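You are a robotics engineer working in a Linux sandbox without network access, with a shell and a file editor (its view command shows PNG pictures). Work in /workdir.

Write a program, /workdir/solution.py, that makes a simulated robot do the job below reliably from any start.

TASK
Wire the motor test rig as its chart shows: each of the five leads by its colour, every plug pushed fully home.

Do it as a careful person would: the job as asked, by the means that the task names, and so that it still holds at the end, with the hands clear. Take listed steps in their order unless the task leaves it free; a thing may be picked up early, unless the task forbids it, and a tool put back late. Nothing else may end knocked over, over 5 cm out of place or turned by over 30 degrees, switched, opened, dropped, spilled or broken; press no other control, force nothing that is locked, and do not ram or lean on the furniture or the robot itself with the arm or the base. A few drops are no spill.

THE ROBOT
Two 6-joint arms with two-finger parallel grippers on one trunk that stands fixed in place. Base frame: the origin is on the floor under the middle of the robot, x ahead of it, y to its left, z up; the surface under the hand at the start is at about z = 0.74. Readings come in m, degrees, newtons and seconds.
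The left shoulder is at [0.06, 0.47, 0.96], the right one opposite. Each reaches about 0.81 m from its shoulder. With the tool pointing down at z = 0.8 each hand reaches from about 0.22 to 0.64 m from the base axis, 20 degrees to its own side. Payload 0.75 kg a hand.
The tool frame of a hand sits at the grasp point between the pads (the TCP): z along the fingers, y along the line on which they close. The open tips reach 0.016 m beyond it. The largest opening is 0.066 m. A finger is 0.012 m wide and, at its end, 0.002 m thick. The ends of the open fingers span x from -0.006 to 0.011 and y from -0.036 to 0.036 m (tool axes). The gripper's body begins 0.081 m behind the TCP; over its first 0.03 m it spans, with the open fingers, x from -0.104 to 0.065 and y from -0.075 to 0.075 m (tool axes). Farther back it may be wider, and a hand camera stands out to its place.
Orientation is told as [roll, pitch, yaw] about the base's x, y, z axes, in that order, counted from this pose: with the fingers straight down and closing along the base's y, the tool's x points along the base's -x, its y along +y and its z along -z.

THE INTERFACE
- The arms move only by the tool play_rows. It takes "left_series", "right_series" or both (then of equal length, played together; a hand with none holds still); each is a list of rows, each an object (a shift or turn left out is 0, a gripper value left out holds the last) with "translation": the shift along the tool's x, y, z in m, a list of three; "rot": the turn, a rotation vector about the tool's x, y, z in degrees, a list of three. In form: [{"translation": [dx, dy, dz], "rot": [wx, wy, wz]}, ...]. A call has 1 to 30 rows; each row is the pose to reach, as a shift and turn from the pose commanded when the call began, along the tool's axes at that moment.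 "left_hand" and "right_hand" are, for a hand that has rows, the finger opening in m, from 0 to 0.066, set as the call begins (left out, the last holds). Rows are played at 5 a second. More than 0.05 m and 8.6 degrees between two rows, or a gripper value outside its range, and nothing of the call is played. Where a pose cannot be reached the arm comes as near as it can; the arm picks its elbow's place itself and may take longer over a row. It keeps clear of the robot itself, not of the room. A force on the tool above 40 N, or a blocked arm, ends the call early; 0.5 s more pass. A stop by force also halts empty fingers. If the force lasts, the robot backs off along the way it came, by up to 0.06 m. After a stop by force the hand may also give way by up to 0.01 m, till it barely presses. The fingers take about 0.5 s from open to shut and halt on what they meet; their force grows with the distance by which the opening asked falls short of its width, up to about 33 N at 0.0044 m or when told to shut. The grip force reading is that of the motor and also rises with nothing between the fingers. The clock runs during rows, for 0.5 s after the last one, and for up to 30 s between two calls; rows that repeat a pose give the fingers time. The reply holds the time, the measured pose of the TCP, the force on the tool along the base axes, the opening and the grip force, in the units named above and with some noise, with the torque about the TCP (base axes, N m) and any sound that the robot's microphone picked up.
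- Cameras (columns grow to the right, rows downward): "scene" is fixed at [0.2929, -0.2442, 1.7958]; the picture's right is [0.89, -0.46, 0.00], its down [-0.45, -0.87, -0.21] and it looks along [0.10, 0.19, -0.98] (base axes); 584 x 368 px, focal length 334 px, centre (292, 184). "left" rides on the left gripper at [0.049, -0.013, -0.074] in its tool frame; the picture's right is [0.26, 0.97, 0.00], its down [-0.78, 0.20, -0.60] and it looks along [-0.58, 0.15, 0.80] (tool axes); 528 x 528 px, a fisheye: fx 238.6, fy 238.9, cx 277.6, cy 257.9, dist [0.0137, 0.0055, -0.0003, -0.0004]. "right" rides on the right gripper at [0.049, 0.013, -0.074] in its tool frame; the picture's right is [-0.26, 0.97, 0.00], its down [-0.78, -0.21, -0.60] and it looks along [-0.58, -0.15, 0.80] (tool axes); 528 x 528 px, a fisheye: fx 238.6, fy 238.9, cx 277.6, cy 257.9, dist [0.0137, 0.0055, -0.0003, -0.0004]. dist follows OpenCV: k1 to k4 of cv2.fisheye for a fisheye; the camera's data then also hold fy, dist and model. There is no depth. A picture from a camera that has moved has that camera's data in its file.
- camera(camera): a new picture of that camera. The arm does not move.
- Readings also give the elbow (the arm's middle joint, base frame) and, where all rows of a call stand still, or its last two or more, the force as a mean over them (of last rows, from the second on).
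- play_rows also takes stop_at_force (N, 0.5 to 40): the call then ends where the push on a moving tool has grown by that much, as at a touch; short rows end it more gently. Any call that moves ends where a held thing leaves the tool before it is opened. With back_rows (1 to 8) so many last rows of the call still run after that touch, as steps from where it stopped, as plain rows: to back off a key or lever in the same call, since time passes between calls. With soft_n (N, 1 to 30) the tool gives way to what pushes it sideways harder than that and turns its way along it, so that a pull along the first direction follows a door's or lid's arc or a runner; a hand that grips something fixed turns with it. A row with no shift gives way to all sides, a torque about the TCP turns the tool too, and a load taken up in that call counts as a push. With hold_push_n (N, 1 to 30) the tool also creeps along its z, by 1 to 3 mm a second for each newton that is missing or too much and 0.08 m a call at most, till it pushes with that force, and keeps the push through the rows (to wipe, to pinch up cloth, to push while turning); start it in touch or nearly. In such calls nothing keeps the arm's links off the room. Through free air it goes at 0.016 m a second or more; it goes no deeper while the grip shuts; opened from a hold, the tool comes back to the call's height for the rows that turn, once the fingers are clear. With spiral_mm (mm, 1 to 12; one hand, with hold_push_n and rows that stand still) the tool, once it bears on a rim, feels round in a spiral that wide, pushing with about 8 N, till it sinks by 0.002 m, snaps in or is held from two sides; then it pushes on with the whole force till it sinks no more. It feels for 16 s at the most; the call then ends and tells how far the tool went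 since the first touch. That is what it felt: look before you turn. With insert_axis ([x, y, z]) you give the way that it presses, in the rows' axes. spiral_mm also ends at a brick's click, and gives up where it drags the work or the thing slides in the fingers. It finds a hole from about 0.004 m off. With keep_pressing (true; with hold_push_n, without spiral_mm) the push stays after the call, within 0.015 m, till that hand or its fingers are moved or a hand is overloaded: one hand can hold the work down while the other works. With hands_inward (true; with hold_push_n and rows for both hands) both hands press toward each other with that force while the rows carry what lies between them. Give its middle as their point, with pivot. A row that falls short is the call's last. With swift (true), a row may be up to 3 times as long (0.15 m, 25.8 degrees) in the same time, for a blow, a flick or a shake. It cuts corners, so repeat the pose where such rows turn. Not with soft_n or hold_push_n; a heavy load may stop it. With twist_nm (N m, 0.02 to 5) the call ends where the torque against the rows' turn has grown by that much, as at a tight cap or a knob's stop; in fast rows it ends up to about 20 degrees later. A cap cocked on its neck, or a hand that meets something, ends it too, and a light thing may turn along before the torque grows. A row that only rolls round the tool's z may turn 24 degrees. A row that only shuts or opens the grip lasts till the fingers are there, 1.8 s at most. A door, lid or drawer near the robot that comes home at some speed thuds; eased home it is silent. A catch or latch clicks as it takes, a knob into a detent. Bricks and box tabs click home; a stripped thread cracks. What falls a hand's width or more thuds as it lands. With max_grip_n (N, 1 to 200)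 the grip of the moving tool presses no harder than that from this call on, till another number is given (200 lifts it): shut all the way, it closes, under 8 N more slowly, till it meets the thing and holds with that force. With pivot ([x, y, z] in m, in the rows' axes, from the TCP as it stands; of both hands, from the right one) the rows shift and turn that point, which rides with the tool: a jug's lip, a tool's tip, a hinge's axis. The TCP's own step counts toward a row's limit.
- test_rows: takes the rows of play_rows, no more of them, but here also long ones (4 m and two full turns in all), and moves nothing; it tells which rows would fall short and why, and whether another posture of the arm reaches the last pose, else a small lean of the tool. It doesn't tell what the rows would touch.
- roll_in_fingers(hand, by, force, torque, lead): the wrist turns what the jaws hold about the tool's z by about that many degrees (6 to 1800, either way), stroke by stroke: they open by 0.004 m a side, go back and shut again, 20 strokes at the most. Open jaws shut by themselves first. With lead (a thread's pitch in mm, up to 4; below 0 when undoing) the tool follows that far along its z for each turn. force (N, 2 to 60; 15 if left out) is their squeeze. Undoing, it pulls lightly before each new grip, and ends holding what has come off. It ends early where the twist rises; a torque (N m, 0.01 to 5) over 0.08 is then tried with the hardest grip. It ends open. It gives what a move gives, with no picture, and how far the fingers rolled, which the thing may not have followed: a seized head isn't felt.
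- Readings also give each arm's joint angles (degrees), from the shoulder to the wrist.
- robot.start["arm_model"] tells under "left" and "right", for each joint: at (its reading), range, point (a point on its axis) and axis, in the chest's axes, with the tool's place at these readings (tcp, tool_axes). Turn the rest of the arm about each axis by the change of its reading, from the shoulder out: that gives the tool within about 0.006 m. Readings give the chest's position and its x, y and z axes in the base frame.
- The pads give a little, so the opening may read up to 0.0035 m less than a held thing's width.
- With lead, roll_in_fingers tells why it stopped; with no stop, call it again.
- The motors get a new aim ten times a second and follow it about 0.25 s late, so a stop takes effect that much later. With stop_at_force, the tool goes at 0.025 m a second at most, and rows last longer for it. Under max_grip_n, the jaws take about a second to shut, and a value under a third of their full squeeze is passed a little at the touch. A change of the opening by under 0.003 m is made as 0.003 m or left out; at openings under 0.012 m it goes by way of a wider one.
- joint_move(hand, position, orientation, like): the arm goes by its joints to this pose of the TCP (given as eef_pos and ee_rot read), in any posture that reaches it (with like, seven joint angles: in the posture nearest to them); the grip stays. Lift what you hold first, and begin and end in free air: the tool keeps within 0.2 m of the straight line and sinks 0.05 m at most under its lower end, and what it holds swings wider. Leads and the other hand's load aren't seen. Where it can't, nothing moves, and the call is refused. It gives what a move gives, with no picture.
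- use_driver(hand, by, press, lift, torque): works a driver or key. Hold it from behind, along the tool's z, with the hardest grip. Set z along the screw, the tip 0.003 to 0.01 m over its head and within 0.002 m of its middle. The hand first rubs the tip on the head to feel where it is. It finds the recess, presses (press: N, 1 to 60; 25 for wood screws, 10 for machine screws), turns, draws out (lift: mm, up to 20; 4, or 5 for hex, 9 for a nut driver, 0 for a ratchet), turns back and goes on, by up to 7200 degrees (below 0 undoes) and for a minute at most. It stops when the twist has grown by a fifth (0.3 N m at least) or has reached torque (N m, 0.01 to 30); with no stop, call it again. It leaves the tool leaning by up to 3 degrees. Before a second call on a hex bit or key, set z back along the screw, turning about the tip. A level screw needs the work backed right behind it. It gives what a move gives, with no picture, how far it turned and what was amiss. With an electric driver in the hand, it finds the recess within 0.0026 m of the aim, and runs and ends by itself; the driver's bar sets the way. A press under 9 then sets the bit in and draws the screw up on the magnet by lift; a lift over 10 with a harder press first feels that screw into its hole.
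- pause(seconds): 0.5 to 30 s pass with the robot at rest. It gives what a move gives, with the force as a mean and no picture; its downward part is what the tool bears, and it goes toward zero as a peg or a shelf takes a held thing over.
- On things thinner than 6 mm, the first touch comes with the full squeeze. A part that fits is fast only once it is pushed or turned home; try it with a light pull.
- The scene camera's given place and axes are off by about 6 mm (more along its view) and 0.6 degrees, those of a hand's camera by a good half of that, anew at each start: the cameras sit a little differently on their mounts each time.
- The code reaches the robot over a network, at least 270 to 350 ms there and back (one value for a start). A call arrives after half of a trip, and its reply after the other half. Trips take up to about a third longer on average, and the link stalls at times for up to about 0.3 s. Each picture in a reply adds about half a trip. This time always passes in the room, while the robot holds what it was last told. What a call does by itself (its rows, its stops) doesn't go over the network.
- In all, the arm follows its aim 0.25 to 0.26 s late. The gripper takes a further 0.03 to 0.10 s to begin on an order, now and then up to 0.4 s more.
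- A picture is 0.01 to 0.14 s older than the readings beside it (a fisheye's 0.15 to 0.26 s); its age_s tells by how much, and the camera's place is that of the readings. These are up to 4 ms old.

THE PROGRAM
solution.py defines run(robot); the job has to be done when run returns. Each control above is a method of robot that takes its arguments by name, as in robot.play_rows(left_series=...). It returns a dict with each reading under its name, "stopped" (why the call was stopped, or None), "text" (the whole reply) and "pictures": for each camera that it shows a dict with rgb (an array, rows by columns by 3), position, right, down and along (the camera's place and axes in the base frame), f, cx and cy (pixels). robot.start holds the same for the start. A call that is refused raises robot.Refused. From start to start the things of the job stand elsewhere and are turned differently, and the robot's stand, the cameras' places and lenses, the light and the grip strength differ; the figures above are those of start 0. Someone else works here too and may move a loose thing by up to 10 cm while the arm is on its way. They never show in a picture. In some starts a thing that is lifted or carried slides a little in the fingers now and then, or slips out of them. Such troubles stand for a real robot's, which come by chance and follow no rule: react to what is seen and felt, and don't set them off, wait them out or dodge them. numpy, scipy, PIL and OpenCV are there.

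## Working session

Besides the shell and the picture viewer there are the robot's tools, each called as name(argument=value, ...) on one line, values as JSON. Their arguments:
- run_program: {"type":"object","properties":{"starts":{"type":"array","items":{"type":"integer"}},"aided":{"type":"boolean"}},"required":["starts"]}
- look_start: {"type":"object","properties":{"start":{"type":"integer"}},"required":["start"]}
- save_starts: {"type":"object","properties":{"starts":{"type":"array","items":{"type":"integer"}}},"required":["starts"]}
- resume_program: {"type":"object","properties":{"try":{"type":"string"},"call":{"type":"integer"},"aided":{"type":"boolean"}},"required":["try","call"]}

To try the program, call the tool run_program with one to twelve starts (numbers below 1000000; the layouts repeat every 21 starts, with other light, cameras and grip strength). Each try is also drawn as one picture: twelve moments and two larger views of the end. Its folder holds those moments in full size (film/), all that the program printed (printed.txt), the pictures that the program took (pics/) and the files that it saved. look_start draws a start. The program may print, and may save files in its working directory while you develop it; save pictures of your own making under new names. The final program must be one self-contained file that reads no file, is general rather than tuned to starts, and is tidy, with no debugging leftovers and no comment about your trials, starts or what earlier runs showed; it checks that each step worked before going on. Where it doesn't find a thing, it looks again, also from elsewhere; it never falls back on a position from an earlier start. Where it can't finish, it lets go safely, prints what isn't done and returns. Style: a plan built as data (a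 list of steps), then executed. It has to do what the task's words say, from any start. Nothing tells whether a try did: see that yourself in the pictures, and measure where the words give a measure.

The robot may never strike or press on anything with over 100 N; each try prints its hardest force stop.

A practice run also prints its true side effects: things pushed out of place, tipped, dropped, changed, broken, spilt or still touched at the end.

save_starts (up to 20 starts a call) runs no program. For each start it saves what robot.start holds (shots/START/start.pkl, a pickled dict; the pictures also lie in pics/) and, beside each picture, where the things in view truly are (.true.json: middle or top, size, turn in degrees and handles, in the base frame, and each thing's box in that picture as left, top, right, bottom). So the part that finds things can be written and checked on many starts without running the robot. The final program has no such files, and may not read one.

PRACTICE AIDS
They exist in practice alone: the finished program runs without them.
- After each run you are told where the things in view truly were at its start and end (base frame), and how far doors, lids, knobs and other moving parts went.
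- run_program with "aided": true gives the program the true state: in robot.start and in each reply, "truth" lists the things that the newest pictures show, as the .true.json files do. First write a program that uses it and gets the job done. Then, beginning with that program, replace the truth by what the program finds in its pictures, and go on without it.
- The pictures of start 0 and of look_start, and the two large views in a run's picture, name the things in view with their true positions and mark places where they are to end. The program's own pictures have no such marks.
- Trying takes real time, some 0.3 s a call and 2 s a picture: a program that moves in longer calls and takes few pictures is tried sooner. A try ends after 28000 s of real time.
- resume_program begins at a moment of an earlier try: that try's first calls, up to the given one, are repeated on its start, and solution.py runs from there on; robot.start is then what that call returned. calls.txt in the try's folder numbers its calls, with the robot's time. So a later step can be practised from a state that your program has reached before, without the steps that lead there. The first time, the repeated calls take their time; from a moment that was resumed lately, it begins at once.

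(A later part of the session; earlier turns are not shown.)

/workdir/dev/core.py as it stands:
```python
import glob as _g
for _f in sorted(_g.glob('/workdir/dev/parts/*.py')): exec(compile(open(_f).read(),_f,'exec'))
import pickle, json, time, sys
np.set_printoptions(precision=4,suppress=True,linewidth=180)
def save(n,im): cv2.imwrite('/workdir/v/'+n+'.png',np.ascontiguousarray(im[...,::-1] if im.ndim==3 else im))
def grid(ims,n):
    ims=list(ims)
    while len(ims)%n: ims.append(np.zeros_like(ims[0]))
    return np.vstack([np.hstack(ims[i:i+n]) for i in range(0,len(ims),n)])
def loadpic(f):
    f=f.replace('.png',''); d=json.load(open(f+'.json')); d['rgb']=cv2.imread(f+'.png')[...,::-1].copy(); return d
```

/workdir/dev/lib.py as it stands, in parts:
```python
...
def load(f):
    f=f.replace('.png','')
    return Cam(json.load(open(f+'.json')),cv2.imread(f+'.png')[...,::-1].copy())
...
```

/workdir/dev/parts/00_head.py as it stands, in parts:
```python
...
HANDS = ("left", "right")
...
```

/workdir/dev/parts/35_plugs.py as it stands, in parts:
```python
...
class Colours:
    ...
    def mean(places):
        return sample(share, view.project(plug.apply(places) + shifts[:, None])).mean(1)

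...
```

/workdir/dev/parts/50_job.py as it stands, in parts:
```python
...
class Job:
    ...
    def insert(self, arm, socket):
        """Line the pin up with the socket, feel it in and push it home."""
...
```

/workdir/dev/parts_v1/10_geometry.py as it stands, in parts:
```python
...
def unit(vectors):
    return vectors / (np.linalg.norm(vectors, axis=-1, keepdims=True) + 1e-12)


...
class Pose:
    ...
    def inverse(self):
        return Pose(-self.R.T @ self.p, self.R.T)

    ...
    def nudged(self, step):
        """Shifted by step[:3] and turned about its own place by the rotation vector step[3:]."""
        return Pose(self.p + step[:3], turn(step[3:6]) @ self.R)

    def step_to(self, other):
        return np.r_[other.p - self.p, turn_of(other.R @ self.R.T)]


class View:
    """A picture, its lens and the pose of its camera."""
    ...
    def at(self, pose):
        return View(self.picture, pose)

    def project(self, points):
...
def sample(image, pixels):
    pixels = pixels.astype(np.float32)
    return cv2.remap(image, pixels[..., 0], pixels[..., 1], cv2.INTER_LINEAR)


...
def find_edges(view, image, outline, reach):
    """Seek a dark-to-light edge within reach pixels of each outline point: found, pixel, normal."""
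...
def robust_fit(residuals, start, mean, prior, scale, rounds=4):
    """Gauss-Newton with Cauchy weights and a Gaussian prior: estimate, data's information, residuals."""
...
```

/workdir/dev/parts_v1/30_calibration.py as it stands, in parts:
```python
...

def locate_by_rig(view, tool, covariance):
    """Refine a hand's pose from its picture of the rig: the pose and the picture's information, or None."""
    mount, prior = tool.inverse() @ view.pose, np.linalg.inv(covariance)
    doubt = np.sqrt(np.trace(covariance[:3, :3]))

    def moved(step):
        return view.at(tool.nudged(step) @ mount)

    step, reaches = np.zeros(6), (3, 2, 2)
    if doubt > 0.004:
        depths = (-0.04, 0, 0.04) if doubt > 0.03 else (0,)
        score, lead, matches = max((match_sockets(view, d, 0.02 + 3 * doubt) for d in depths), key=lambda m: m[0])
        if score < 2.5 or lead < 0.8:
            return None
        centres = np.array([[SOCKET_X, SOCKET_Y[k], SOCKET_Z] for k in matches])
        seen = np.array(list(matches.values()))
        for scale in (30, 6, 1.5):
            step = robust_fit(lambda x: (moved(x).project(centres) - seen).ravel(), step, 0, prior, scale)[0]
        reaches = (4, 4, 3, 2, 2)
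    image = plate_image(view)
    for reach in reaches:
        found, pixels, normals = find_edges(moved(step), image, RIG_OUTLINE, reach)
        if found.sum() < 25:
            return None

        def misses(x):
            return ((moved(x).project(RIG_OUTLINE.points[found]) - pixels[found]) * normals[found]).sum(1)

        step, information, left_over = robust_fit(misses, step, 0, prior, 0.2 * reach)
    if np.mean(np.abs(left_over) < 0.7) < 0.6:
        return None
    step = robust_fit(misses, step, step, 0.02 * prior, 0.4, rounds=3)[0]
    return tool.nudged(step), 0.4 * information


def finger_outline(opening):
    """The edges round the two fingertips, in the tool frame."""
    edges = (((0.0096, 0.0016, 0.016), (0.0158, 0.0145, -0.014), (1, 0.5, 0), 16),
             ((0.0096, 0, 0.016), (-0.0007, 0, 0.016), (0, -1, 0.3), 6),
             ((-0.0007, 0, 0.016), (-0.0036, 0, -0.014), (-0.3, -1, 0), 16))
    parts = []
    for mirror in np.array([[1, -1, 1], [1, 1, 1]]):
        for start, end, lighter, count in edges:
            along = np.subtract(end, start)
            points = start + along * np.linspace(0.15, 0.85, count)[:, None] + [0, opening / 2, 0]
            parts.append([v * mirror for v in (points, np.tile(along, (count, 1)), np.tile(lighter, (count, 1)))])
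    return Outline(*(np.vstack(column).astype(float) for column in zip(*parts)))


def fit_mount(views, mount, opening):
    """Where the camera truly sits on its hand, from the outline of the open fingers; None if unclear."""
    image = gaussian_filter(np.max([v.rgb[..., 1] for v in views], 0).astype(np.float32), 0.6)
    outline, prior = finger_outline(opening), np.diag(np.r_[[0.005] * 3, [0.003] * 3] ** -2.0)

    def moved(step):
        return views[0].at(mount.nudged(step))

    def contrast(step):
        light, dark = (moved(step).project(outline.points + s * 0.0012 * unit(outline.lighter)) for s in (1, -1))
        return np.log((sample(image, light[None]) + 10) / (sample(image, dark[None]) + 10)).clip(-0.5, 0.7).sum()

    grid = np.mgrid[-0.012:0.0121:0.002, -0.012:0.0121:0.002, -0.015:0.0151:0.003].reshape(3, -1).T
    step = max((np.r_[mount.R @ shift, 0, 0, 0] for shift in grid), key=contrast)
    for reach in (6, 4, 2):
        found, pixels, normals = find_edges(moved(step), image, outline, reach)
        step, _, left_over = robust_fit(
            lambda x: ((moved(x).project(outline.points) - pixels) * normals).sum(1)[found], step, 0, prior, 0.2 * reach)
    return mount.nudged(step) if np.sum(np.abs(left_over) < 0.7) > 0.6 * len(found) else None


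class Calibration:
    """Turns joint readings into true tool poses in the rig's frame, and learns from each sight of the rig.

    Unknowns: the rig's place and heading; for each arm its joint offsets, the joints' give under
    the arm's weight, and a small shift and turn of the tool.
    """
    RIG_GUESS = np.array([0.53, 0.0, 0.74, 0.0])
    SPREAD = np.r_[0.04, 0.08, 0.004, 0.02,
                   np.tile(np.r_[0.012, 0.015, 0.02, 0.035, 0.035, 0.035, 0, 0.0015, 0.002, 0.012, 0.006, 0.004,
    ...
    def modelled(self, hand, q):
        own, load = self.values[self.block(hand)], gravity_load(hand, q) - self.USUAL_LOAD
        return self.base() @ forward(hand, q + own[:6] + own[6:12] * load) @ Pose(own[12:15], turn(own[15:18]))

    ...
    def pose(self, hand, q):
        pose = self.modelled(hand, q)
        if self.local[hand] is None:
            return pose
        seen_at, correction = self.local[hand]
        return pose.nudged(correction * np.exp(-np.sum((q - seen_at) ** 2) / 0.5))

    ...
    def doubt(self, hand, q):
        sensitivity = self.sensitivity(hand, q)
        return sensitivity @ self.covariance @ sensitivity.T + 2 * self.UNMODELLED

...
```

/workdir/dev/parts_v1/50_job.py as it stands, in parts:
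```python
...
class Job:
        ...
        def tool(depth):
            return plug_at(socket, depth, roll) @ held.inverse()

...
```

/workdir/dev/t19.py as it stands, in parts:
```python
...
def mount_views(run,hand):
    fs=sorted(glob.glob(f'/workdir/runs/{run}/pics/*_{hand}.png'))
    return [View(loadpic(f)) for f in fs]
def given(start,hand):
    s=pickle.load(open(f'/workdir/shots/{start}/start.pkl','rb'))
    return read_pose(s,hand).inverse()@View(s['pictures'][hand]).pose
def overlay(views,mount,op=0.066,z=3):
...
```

View /workdir/v/a.png

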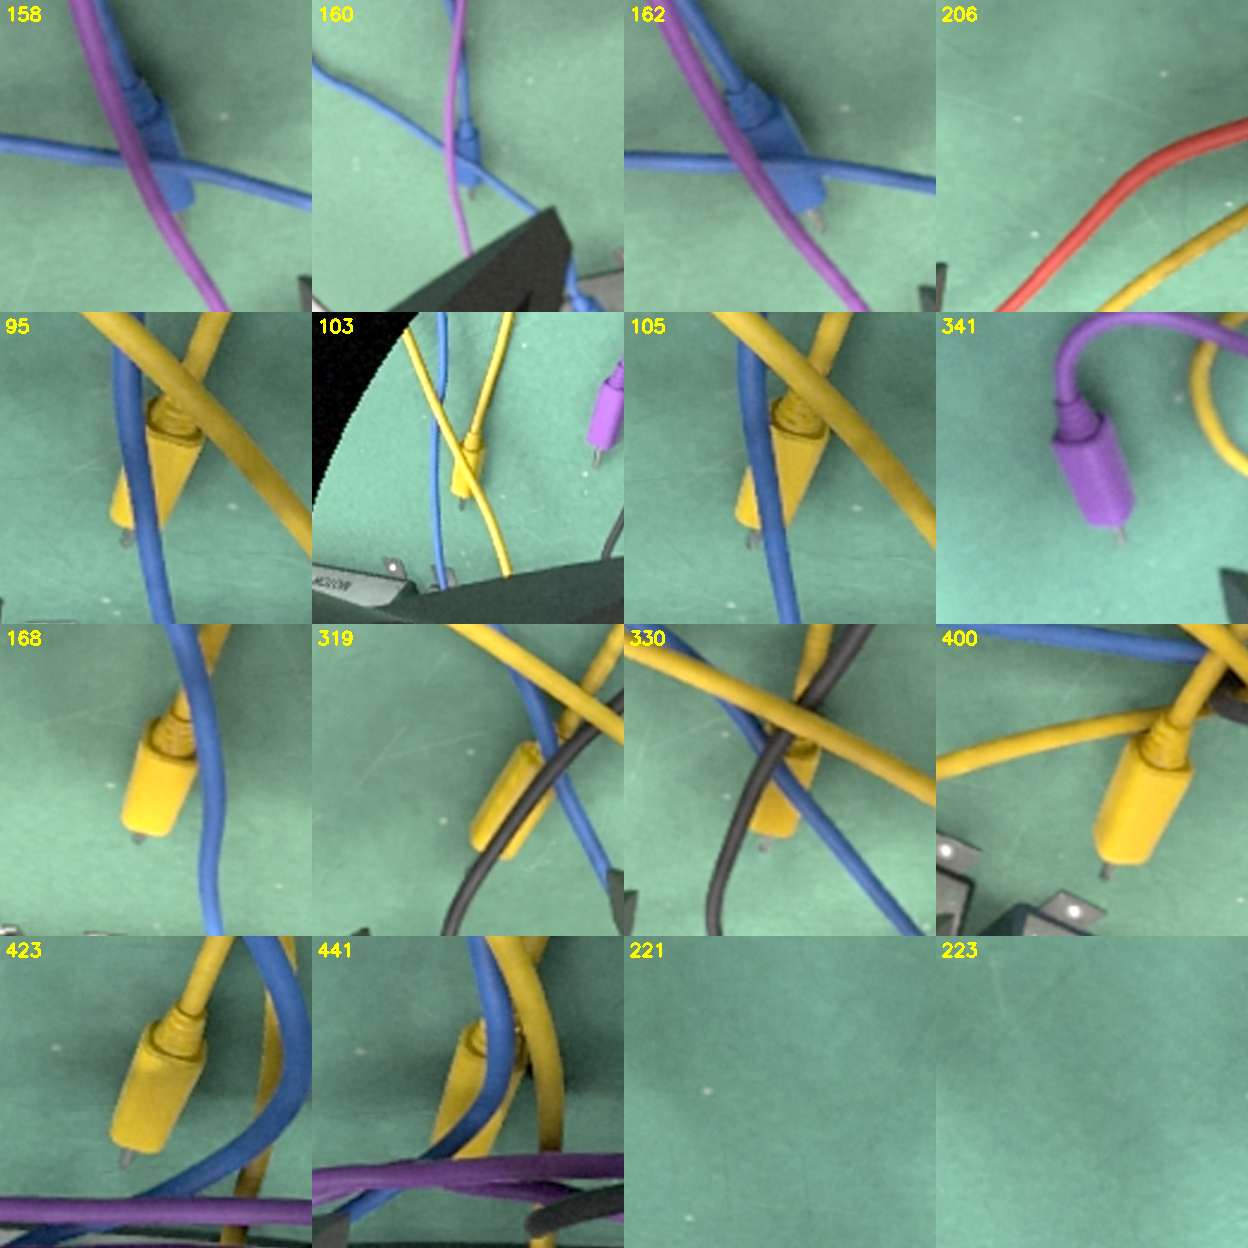

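```bash
cd /workdir/dev; ls ../shots/0/pics; python - <<'E'
import json,glob,numpy as np
d=json.load(open('/workdir/shots/0/pics/000_scene.true.json'))
print([t['name'] for t in (d if isinstance(d,list) else d['things'])])
E
sed -n 1,30p t_cal.py | cut -c1-160; python - <<'E'
import pickle
d=pickle.load(open('/workdir/dev/loc.pkl','rb')); print(type(d), len(d)); k=list(d)[0]; print(k, type(d[k]))
E
```

```text
000_left.json
000_left.png
000_left.true.json
000_right.json
000_right.png
000_right.true.json
000_scene.json
000_scene.png
000_scene.true.json
['red test lead', 'red test plug', 'red test plug', 'yellow test lead', 'yellow test plug', 'yellow test plug', 'black test lead', 'black test plug', 'black test plug', 'blue test lead', 'blue test plug', 'blue test plug', 'purple test lead', 'purple test plug']
from core import *
for st in (0,3):
    log=pickle.load(open(f'/workdir/runs/003_start{st}/log.pkl','rb')); s0=pickle.load(open(f'/workdir/shots/{st}/start.pkl','rb'))
    C=Calibration()
    for h in HANDS:
        E=[e for e in log if e['tag'].startswith('pic') and e['h']==h]
        given=read_pose(s0,h).inverse()@View(s0['pictures'][h]).pose
        t=time.time(); mount=fit_mount([View(s0['pictures'][h])]+[View(e['pic']) for e in E[:2]],given,0.066); print(h,given.step_to(mount)*1000,time.time()-t)
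        R=[];t=time.time()
        for i,e in enumerate(E):
            v=View(e['pic']); q=inverse(h,v.pose@given.inverse()); tool=C.modelled(h,q); cov=C.doubt(h,q)
            L=locate_by_rig(v.at(tool@mount),tool,cov)
            if L is None: print(i,'none'); continue
            C.learn(h,q,*L); d=tool.step_to(C.pose(h,q))
            if i<5: print(i,'doubt',(np.sqrt(np.diag(cov))*1000).round(1),'moved',(d*1000).round(1),'pic sd',(np.sqrt(np.diag(np.linalg.inv(L[1])))*1000).round(
            else: R.append(d)
        print('rms',np.sqrt(np.mean(np.square(R),0))*1000,(time.time()-t)/len(E))
    print(C.values[:4]+C.RIG_GUESS); print(C.values[4:].reshape(2,-1).round(3))
<class 'list'> 111Traceback (most recent call last):
  File "<stdin>", line 2, in <module>
TypeError: list indices must be integers or slices, not tuple
```

```bash
cd /workdir/dev; cat > t21.py <<'E'
from core import *
im=np.full((5*250,4*330,3),255,np.uint8)
COL=dict(red=(220,0,0),yellow=(220,180,0),black=(0,0,0),blue=(0,80,255),purple=(160,0,200))
names=set()
for st in range(20):
    T={}
    for cam in ('scene','left','right'):
        d=json.load(open(f'/workdir/shots/{st}/pics/000_{cam}.true.json'))
        for t in (d if isinstance(d,list) else d['things']):
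            c=t.get('centre') or t.get('middle'); T[(t['name'],tuple(np.round(c,3)))]=t; names.add(t['name'])
    ox,oy=(st%4)*330,(st//4)*250
    f=lambda p:(int(ox+165-p[1]*330),int(oy+20+(0.56-p[0])*330*1.5))
    cv2.putText(im,str(st),(ox+3,oy+15),0,0.5,(0,0,0),1); cv2.rectangle(im,(ox,oy),(ox+329,oy+249),(200,200,200))
    line=[]
    for (n,c),t in T.items():
        col=COL.get(n.split()[0])
        if 'plug' in n:
            a=np.radians(t['yaw']-90); e=np.array([np.cos(a),np.sin(a),0]); cv2.line(im,f(c-0.013*e),f(c+0.013*e),col,4); cv2.line(im,f(c),f(c-0.16*e),col,1)
        elif 'lead' in n: line.append(f"{n[:3]} {c[1]*1000:4.0f} z{c[2]*1000-740:.0f}")
    print(st,' | '.join(line))
print(names); save('a',im)
E
python t21.py
```

```text
0 red  125 z2 | yel -172 z3 | bla  279 z2 | blu -186 z4 | pur  -97 z2
1 red  110 z4 | yel  -88 z2 | bla  146 z3 | blu -263 z2 | pur   15 z2
2 red  167 z2 | yel -106 z2 | bla  315 z2 | blu -241 z2 | pur   18 z2
3 red  100 z3 | yel -145 z2 | bla  306 z2 | blu -208 z5 | pur   76 z5
4 red  182 z2 | yel -166 z3 | bla  367 z2 | blu -249 z3 | pur   15 z2
5 red   21 z3 | yel -189 z2 | bla  232 z2 | blu -391 z2 | pur  -68 z2
6 red  108 z2 | yel -121 z2 | bla  299 z2 | blu -233 z2 | pur  -72 z3
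7 red   85 z2 | yel -162 z2 | bla  197 z2 | blu -294 z2 | pur -109 z4
8 red   98 z3 | yel  -96 z5 | bla  215 z2 | blu -163 z2 | pur    4 z2
9 red  116 z2 | yel -159 z2 | bla  302 z2 | blu -312 z2 | pur  -80 z4
10 red  -43 z2 | yel -198 z3 | bla  160 z2 | blu -378 z2 | pur -196 z5
11 red   71 z2 | yel -130 z2 | bla  212 z2 | blu -251 z2 | pur  140 z5
12 red   32 z4 | yel  -80 z2 | bla  238 z2 | blu -368 z2 | pur   42 z2
13 red  189 z2 | yel    9 z3 | bla  325 z2 | blu -125 z2 | pur   18 z4
14 red   99 z2 | yel -239 z2 | bla  323 z2 | blu -224 z3 | pur  -19 z2
15 red  179 z2 | yel -195 z2 | bla  315 z2 | blu -294 z3 | pur   -3 z2
16 red  243 z3 | yel  -37 z3 | bla  321 z3 | blu -145 z2 | pur   52 z2
17 red  295 z3 | yel  -19 z3 | bla  401 z3 | blu -268 z2 | pur   74 z3
18 red  197 z2 | yel -141 z4 | bla  334 z2 | blu -278 z2 | pur  -37 z2
19 red   98 z2 | yel -116 z2 | bla  324 z2 | blu -255 z2 | pur   -9 z4
{'yellow test plug', 'red test lead', 'black test lead', 'red test plug', 'purple test lead', 'black test plug', 'blue test plug', 'blue test lead', 'yellow test lead', 'purple test plug'}
```

View /workdir/v/a.png

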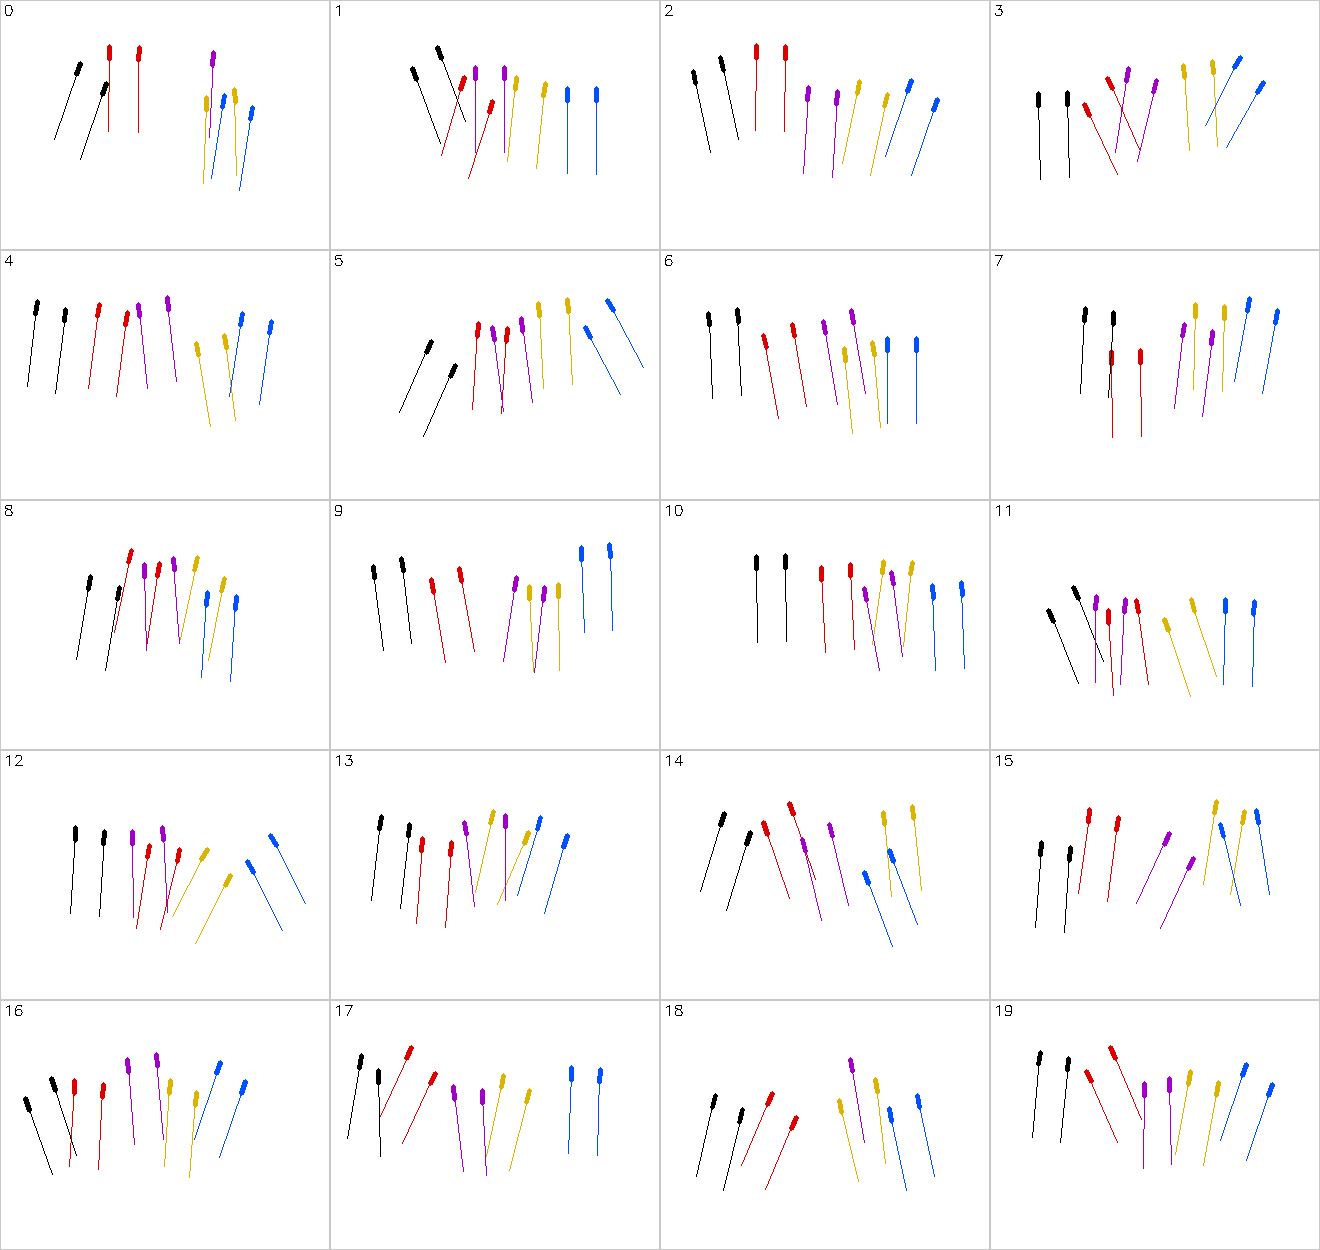

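```bash
cd /workdir/dev; python - <<'E'
import re
f='parts/30_calibration.py'; s=open(f).read()
a=s.index('def fit_mount'); b=s.index('class Calibration')
s=s[:a]+'''def fit_mount(views, mount, opening):
    """Where the camera truly sits on its hand, from the outline of the open fingers; None if unclear."""
    image = gaussian_filter(np.max([v.rgb[..., 1] for v in views], 0).astype(np.float32), 0.6)
    outline, prior = finger_outline(opening), np.diag(np.r_[[0.005] * 3, [0.003] * 3] ** -2.0)

    def moved(step):
        return views[0].at(mount.nudged(step))

    def contrast(step):
        light, dark = (moved(step).project(outline.points + s * 0.0012 * unit(outline.lighter)) for s in (1, -1))
        return np.log((sample(image, light[None]) + 50) / (sample(image, dark[None]) + 50)).clip(-0.4, 0.6).sum()

    grid = np.mgrid[-0.012:0.0121:0.002, -0.012:0.0121:0.002, -0.015:0.0151:0.003].reshape(3, -1).T
    step = max((np.r_[mount.R @ shift, 0, 0, 0] for shift in grid), key=contrast)
    for reach in (6, 4, 2):
        found, pixels, normals = find_edges(moved(step), image, outline, reach)

        def misses(x):
            return ((moved(x).project(outline.points) - pixels) * normals).sum(1) * found

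        step, _, left_over = robust_fit(misses, step, 0, prior, 0.2 * reach)
    edges = np.split(found & (np.abs(left_over) < 0.8), np.cumsum(2 * [count for *_, count in FINGER_EDGES])[:-1])
    return mount.nudged(step) if min(map(np.mean, edges)) > 0.45 else None


'''+s[b:]
s=s.replace('''def finger_outline(opening):
    """The edges round the two fingertips, in the tool frame."""
    edges = (((0.0096, 0.0016, 0.016), (0.0158, 0.0145, -0.014), (1, 0.5, 0), 16),
             ((0.0096, 0, 0.016), (-0.0007, 0, 0.016), (0, -1, 0.3), 6),
             ((-0.0007, 0, 0.016), (-0.0036, 0, -0.014), (-0.3, -1, 0), 16))
    parts = []
    for mirror in np.array([[1, -1, 1], [1, 1, 1]]):
        for start, end, lighter, count in edges:''','''# The edges round a fingertip in the tool frame: start, end, the way out of the finger, points to try.
FINGER_EDGES = (((0.0096, 0.0016, 0.016), (0.0158, 0.0145, -0.014), (1, 0.5, 0), 16),
                ((0.0096, 0, 0.016), (-0.0007, 0, 0.016), (0, -1, 0.3), 6),
                ((-0.0007, 0, 0.016), (-0.0036, 0, -0.014), (-0.3, -1, 0), 16))


def finger_outline(opening):
    parts = []
    for mirror in np.array([[1, -1, 1], [1, 1, 1]]):
        for start, end, lighter, count in FINGER_EDGES:''')
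open(f,'w').write(s)
E
cat > t22.py <<'E'
from t19 import *
for st in (0,2,3,5):
  for hand in HANDS:
    V=mount_views(f'010_start{st}',hand); g=given(st,hand)
    print(st,hand,[(lambda m:m and (g.step_to(m)*1000).round(1).tolist())(fit_mount(V[a:b],g,0.066)) for a,b in ((0,1),(1,3),(0,3))])
for st in range(20):
    s=pickle.load(open(f'/workdir/shots/{st}/start.pkl','rb'))
    print(st,[(lambda m:m and (given(st,h).step_to(m)*1000).round(1).tolist())(fit_mount([View(s['pictures'][h])],given(st,h),0.066)) for h in HANDS])
E
python t22.py; python - <<'E'
import sys; sys.path.insert(0,'/workdir/dev')
from t19 import *
V=mount_views('010_start5','left')[1:5]+mount_views('010_start5','right')[1:3]
save('a',grid([v.rgb[60:460,60:480] for v in V],3))
E
head -30 ../runs/010_start5/log.txt | cut -c1-120
```

```text
0 left [None, None, None]
0 right [None, None, None]
2 left [None, None, None]
2 right [None, None, None]
3 left [None, None, None]
3 right [None, None, None]
5 left [[5.9, 2.2, -3.1, -1.0, -0.9, 6.0], [5.9, 2.2, -3.2, -0.5, -0.7, 6.1], [5.9, 2.2, -3.1, -0.9, -0.5, 6.0]]
5 right [None, None, None]
0 [None, None]
1 [None, None]
2 [None, None]
3 [None, None]
4 [None, None]
5 [[5.9, 2.2, -3.1, -1.0, -0.9, 6.0], None]
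6 [None, None]
7 [None, None]
8 [None, None]
9 [None, None]
10 [None, None]
11 [None, None]
12 [None, None]
13 [None, None]
14 [None, None]
15 [None, None]
16 [None, None]
17 [None, None]
18 [None, None]
19 [None, None]
  1     2   jump left [-200.  350.  220.] err [ 1.5 -1.9  0.5] [0.1 0.3 0.1] dq 0.23 1.20 -0.32 0.10 0.50 0.27 F [ 3.4 -
  2     4   jump right [-200. -350.  220.] err [1.4 1.2 0.5] [0.  0.1 0. ] dq 0.10 0.98 -0.08 0.13 0.24 0.03 F [2.3 1.5 
  3     8   travel left [-140.  140.  170.] err [-0.1  0.7 -0.3] [0.  0.1 0. ] dq -0.19 0.19 0.91 0.43 0.26 -0.27 F [-2.
  5    12   travel left [-120.  200.  150.] err [ 0.6 -1.3  2.2] [-0.3 -0.1 -0.1] dq 0.21 1.38 0.59 0.11 0.32 -0.07 F [-
  6    12 mount [ 6.   2.2 -3.3 -1.  -0.4  6.4]
  6    12     sight left False [0. 0. 0.] [0. 0. 0.]
  6    12     sight left False [0. 0. 0.] [0. 0. 0.]
  7    18   travel left [-80. 120. 110.] err [-0.8  0.8 -0.8] [0.4 0.2 0.2] dq -0.05 0.37 0.71 0.56 0.22 -0.34 F [-2.3  
  8    18     sight left False [0. 0. 0.] [0. 0. 0.]
  9    22   travel left [-100.  250.  130.] err [-1.1 -0.5 -1. ] [ 0.4 -0.2 -0.4] dq 0.46 1.53 0.14 -0.75 0.52 0.97 F [ 
 10    22     sight left False [0. 0. 0.] [0. 0. 0.]
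 11    26   travel left [-160.  100.  120.] err [-0.2 -0.5 -1.5] [-0.3  0.3  0.3] dq -0.19 0.40 0.61 0.21 -0.38 -0.12 F 
 12    26     sight left True [-12.3  39.   -8.3] [-1.7  1.8  4.1]
 13    30   travel left [-90. 180. 100.] err [ 0.4  0.3 -1.2] [-0.1  0.1  0.2] dq 0.13 2.06 -0.10 -0.20 0.25 0.40 F [ 3.
 14    30     sight left True [ 3.4 -0.3  3.2] [-0.3 -0.2 -0.2]
 14    30 RECOVER Setback("the left camera can't make out the rig")
 15    34   travel left [-150.  110.  150.] err [-1.2  1.1 -1. ] [0.  0.2 0.1] dq -0.12 0.08 1.27 -0.10 -0.42 0.27 F [-2
 16    34     sight left True [ 0.7 -0.3  0.2] [-0.1  0.2  0.1]
 16    34       true red te [-95.6  87.9   5.4] [0.438, 0.052, 0.746] -6.0 90
 16    34     saw red [-113.   -8.] -10 0.73; red [-104.   80.] -7 0.82; yellow [ -63. -107.] 3 0.84; yellow [ -55. -196
 17    38   travel left [-150.  300.  150.] err [-0.3  0.3  0.6] [0.1 0.3 0.1] dq 0.16 1.49 -0.24 -0.08 0.78 0.12 F [ 3.
 18    38     sight left True [-0.5 -0.5 -0.9] [-0.1  0.1 -0. ]
 18    38       true black  [-130.1  235.1    4.5] [0.405, 0.201, 0.746] -34.0 90
 18    38     saw red [-104.   80.] -9 0.77; purple [-112.   31.] 11 0.60;
 19    41   travel left [-207.   383.1  218.5] err [-1.4  0.2  0.5] [-0.1  0.3 -0.1] dq 0.14 0.84 -0.05 0.08 0.17 -0.09 
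 20    46   travel right [-140. -140.  170.] err [ 0.5  0.3 -0.4] [-0.2  0.1  0.1] dq -0.20 0.38 0.61 0.75 0.26 -0.78 F 
 22    50   travel right [-120. -200.  150.] err [-0.1 -1.   0.2] [ 0.3  0.1 -0.2] dq -0.02 0.08 1.00 0.19 0.09 0.05 F [
 23    50 mount [ 2.2  3.3 -2.1  1.3 -1.8 -6.6]
 23    50     sight right False [0. 0. 0.] [0. 0. 0.]
 23    50     sight right True [ -2.5 -19.1  -2.1] [-2.8  2.7 -1.6]
```

View /workdir/v/a.png

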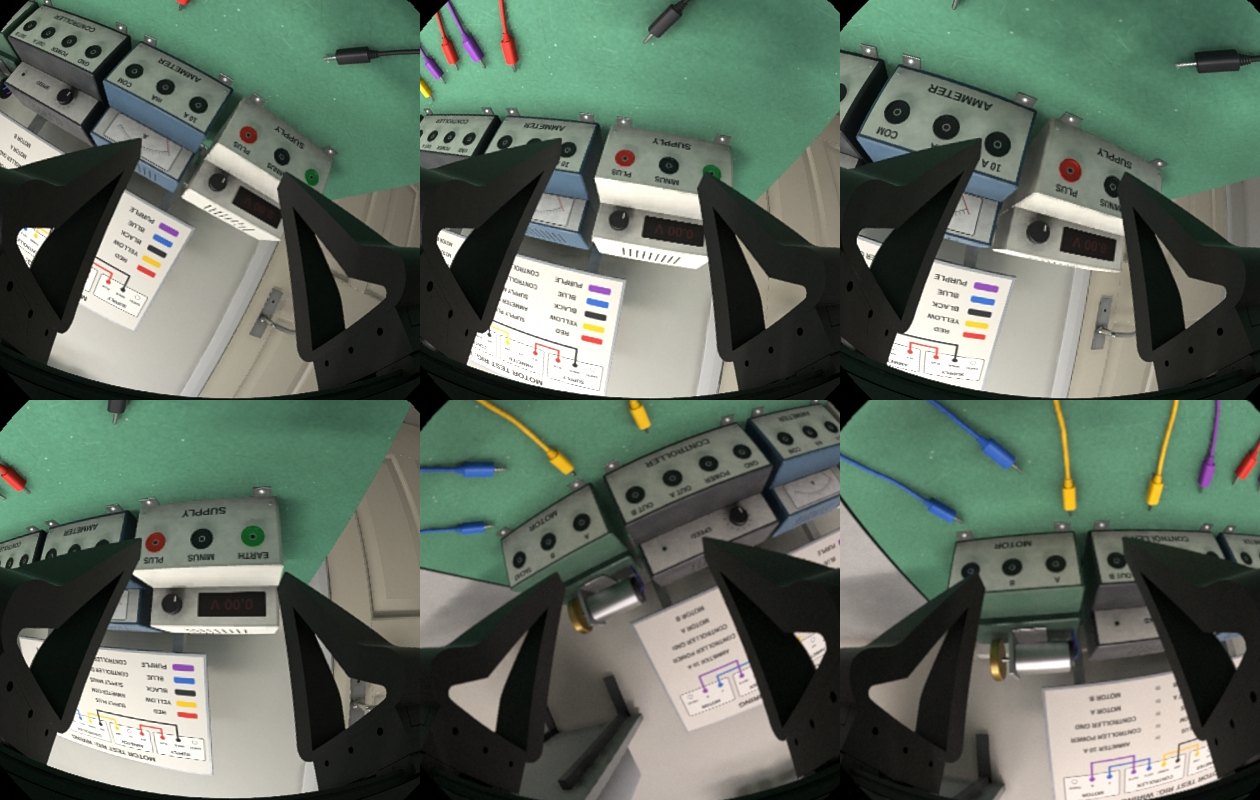

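```bash
cd /workdir/dev; cat > t23.py <<'E'
from t19 import *
import inspect
src=open('parts/30_calibration.py').read()
a=src.index('def fit_mount'); b=src.index('class Calibration')
exec(src[a:b].replace("    return mount.nudged(step) if","    print([round(float(np.mean(e)),2) for e in edges],[round(float(np.mean(e)),2) for e in np.split(found,np.cumsum([16,6,16,16,6]))], (step*1000).round(1), [round(float(np.median(e)),1) for e in np.split(left_over,np.cumsum([16,6,16,16,6]))]); return mount.nudged(step)\n    return mount.nudged(step) if"))
for st in (0,2,3,5):
  for hand in HANDS:
    V=mount_views(f'010_start{st}',hand); g=given(st,hand); m=fit_mount(V[1:3],g,0.066)
a=src.index('def locate_by_rig'); b=src.index('# The edges round')
exec(src[a:b].replace("        if score < 2.5","        print('score',score,lead,list(matches))\n        if score < 2.5").replace("        if found.sum() < 25","        print('  found',found.sum(),(step*1000).round(1))\n        if found.sum() < 25").replace("    if np.mean(np.abs(left_over) < 0.7) < 0.6","    print('  agree',np.mean(np.abs(left_over) < 0.7))\n    if np.mean(np.abs(left_over) < 0.7) < 0.6"))
V=mount_views('010_start5','left'); g=given(5,'left'); m=fit_mount(V[1:3],g,0.066); C=Calibration()
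for v in V[1:6]:
    q=inverse('left',v.pose@g.inverse()); tool=C.modelled('left',q); locate_by_rig(v.at(tool@m),tool,C.doubt('left',q))
E
python t23.py
```

```text
[1.0, 0.83, 0.94, 0.94, 1.0, 0.25] [1.0, 0.83, 0.94, 0.94, 1.0, 0.56] [ 2.2  0.7 -4.6  1.5 -0.2  1.8] [0.0, -0.2, 0.0, -0.1, 0.2, 0.0]
[0.88, 0.0, 0.31, 1.0, 0.0, 0.88] [0.88, 0.0, 0.56, 1.0, 0.67, 0.88] [-6.3  2.4 13.  -5.2 -1.  11. ] [0.1, 0.0, 0.0, -0.1, -1.1, 0.0]
[0.81, 1.0, 1.0, 0.75, 1.0, 0.38] [0.81, 1.0, 1.0, 0.75, 1.0, 0.56] [ 6.3  0.4 -2.6  1.7  0.6  3.2] [0.0, -0.6, 0.1, -0.0, 0.1, 0.0]
[0.94, 0.67, 0.44, 0.88, 1.0, 0.94] [0.94, 0.67, 0.81, 0.88, 1.0, 0.94] [ 4.3 -1.4 -3.7 -1.4 -1.7 -0.6] [-0.1, 0.2, -0.3, 0.0, -0.3, 0.1]
[0.94, 0.67, 1.0, 1.0, 0.67, 0.25] [0.94, 0.67, 1.0, 1.0, 0.67, 0.62] [-4.6  0.3  6.7  0.5 -0.5  0.8] [0.0, -0.0, 0.0, -0.0, 0.3, -0.1]
[0.94, 0.5, 0.25, 1.0, 0.33, 0.75] [0.94, 0.5, 0.31, 1.0, 0.5, 0.88] [ 5.6  3.6 -5.8 -2.3 -0.3  1.1] [-0.0, 0.0, 0.0, -0.0, -0.4, 0.0]
[0.94, 1.0, 0.94, 0.69, 0.83, 0.5] [0.94, 1.0, 0.94, 0.69, 0.83, 0.81] [ 5.9  2.2 -3.2 -0.5 -0.7  6.1] [0.1, -0.2, 0.1, -0.1, 0.3, -0.3]
[0.81, 1.0, 0.25, 0.88, 0.0, 0.88] [0.81, 1.0, 0.38, 0.88, 0.5, 0.88] [ 2.1  3.3 -2.   1.2 -1.3 -6.4] [-0.1, 0.0, 0.0, 0.1, -0.4, 0.0]
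[0.94, 1.0, 0.94, 0.69, 0.83, 0.5] [0.94, 1.0, 0.94, 0.69, 0.83, 0.81] [ 5.9  2.2 -3.2 -0.5 -0.7  6.1] [0.1, -0.2, 0.1, -0.1, 0.3, -0.3]
score 8.06341204036231 0.4639754475606024 [np.int64(3), np.int64(4), np.int64(5), np.int64(6), np.int64(7), np.int64(8), np.int64(10), np.int64(11), np.int64(12)]
score 7.351488275795004 0.4010359320449286 [np.int64(2), np.int64(6), np.int64(7), np.int64(8), np.int64(10), np.int64(11)]
score 4.299452133794742 0.41014874086894126 [np.int64(2), np.int64(3), np.int64(4), np.int64(5), np.int64(6)]
score 3.0 0.0 [np.int64(3), np.int64(4), np.int64(5)]
score 7.161767984542266 2.232164731269826 [np.int64(0), np.int64(1), np.int64(2), np.int64(4), np.int64(5), np.int64(6)]
  found 220 [-13.3  40.9  -8.6 -33.1  27.   62.4]
  found 216 [-12.3  38.8  -8.1 -28.4  32.9  71.6]
  found 216 [-12.4  38.8  -8.1 -28.5  32.5  71.3]
  found 209 [-12.4  38.8  -8.1 -28.5  32.8  71.3]
  found 209 [-12.4  38.9  -8.2 -28.5  32.3  71.1]
  agree 1.0
```

```bash
cd /workdir/dev; cat > t24.py <<'E'
from t19 import *
V=mount_views('010_start0','right'); g=given(0,'right'); views=V[1:3]
image = gaussian_filter(np.max([v.rgb[..., 1] for v in views], 0).astype(np.float32), 0.6); outline=finger_outline(0.066)
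def moved(step): return views[0].at(g.nudged(step))
def contrast(step):
    light, dark = (moved(step).project(outline.points + s * 0.0012 * unit(outline.lighter)) for s in (1, -1))
    return np.log((sample(image, light[None]) + 50) / (sample(image, dark[None]) + 50)).clip(-0.4, 0.6)
grid_ = np.mgrid[-0.012:0.0121:0.002, -0.012:0.0121:0.002, -0.015:0.0151:0.003].reshape(3, -1).T
S=sorted((np.r_[g.R @ shift, 0, 0, 0] for shift in grid_), key=lambda s:-contrast(s).sum())
for s in S[:6]: print((s*1000).round(1),contrast(s).sum())
t=np.array([-2.4793,0.1301,2.4778,-0.6048,-0.5939,-5.5193])/1000; print(contrast(t).round(1),contrast(t).sum())
save('a',np.vstack([overlay(views,g.nudged(t)),overlay(views,g.nudged(S[0]))]))
E
python t24.py
```

```text
[-6.6  2.4 14.4  0.   0.   0. ] 32.798615
[-1.7 -0.5  2.4  0.   0.   0. ] 30.710794
[-1.6 -0.4 -1.2  0.   0.   0. ] 30.492638
[-2.2  1.5  2.4  0.   0.   0. ] 30.051638
[-4.   1.   4.8  0.   0.   0. ] 27.74226
[-4.2  1.   8.4  0.   0.   0. ] 27.740744
[[0.6 0.6 0.6 0.5 0.5 0.5 0.5 0.5 0.5 0.5 0.5 0.5 0.5 0.5 0.4 0.4 0.6 0.6 0.5 0.5 0.5 0.4 0.4 0.5 0.6 0.4 0.4 0.4 0.3 0.4 0.3 0.3 0.6 0.2 0.2 0.1 0.1 0.  0.6 0.6 0.6 0.6 0.6 0.6
  0.6 0.6 0.6 0.6 0.6 0.6 0.6 0.6 0.6 0.6 0.6 0.4 0.6 0.6 0.6 0.6 0.6 0.6 0.2 0.3 0.3 0.3 0.3 0.3 0.3 0.3 0.6 0.6 0.6 0.6 0.6 0.6]] 35.9271
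```

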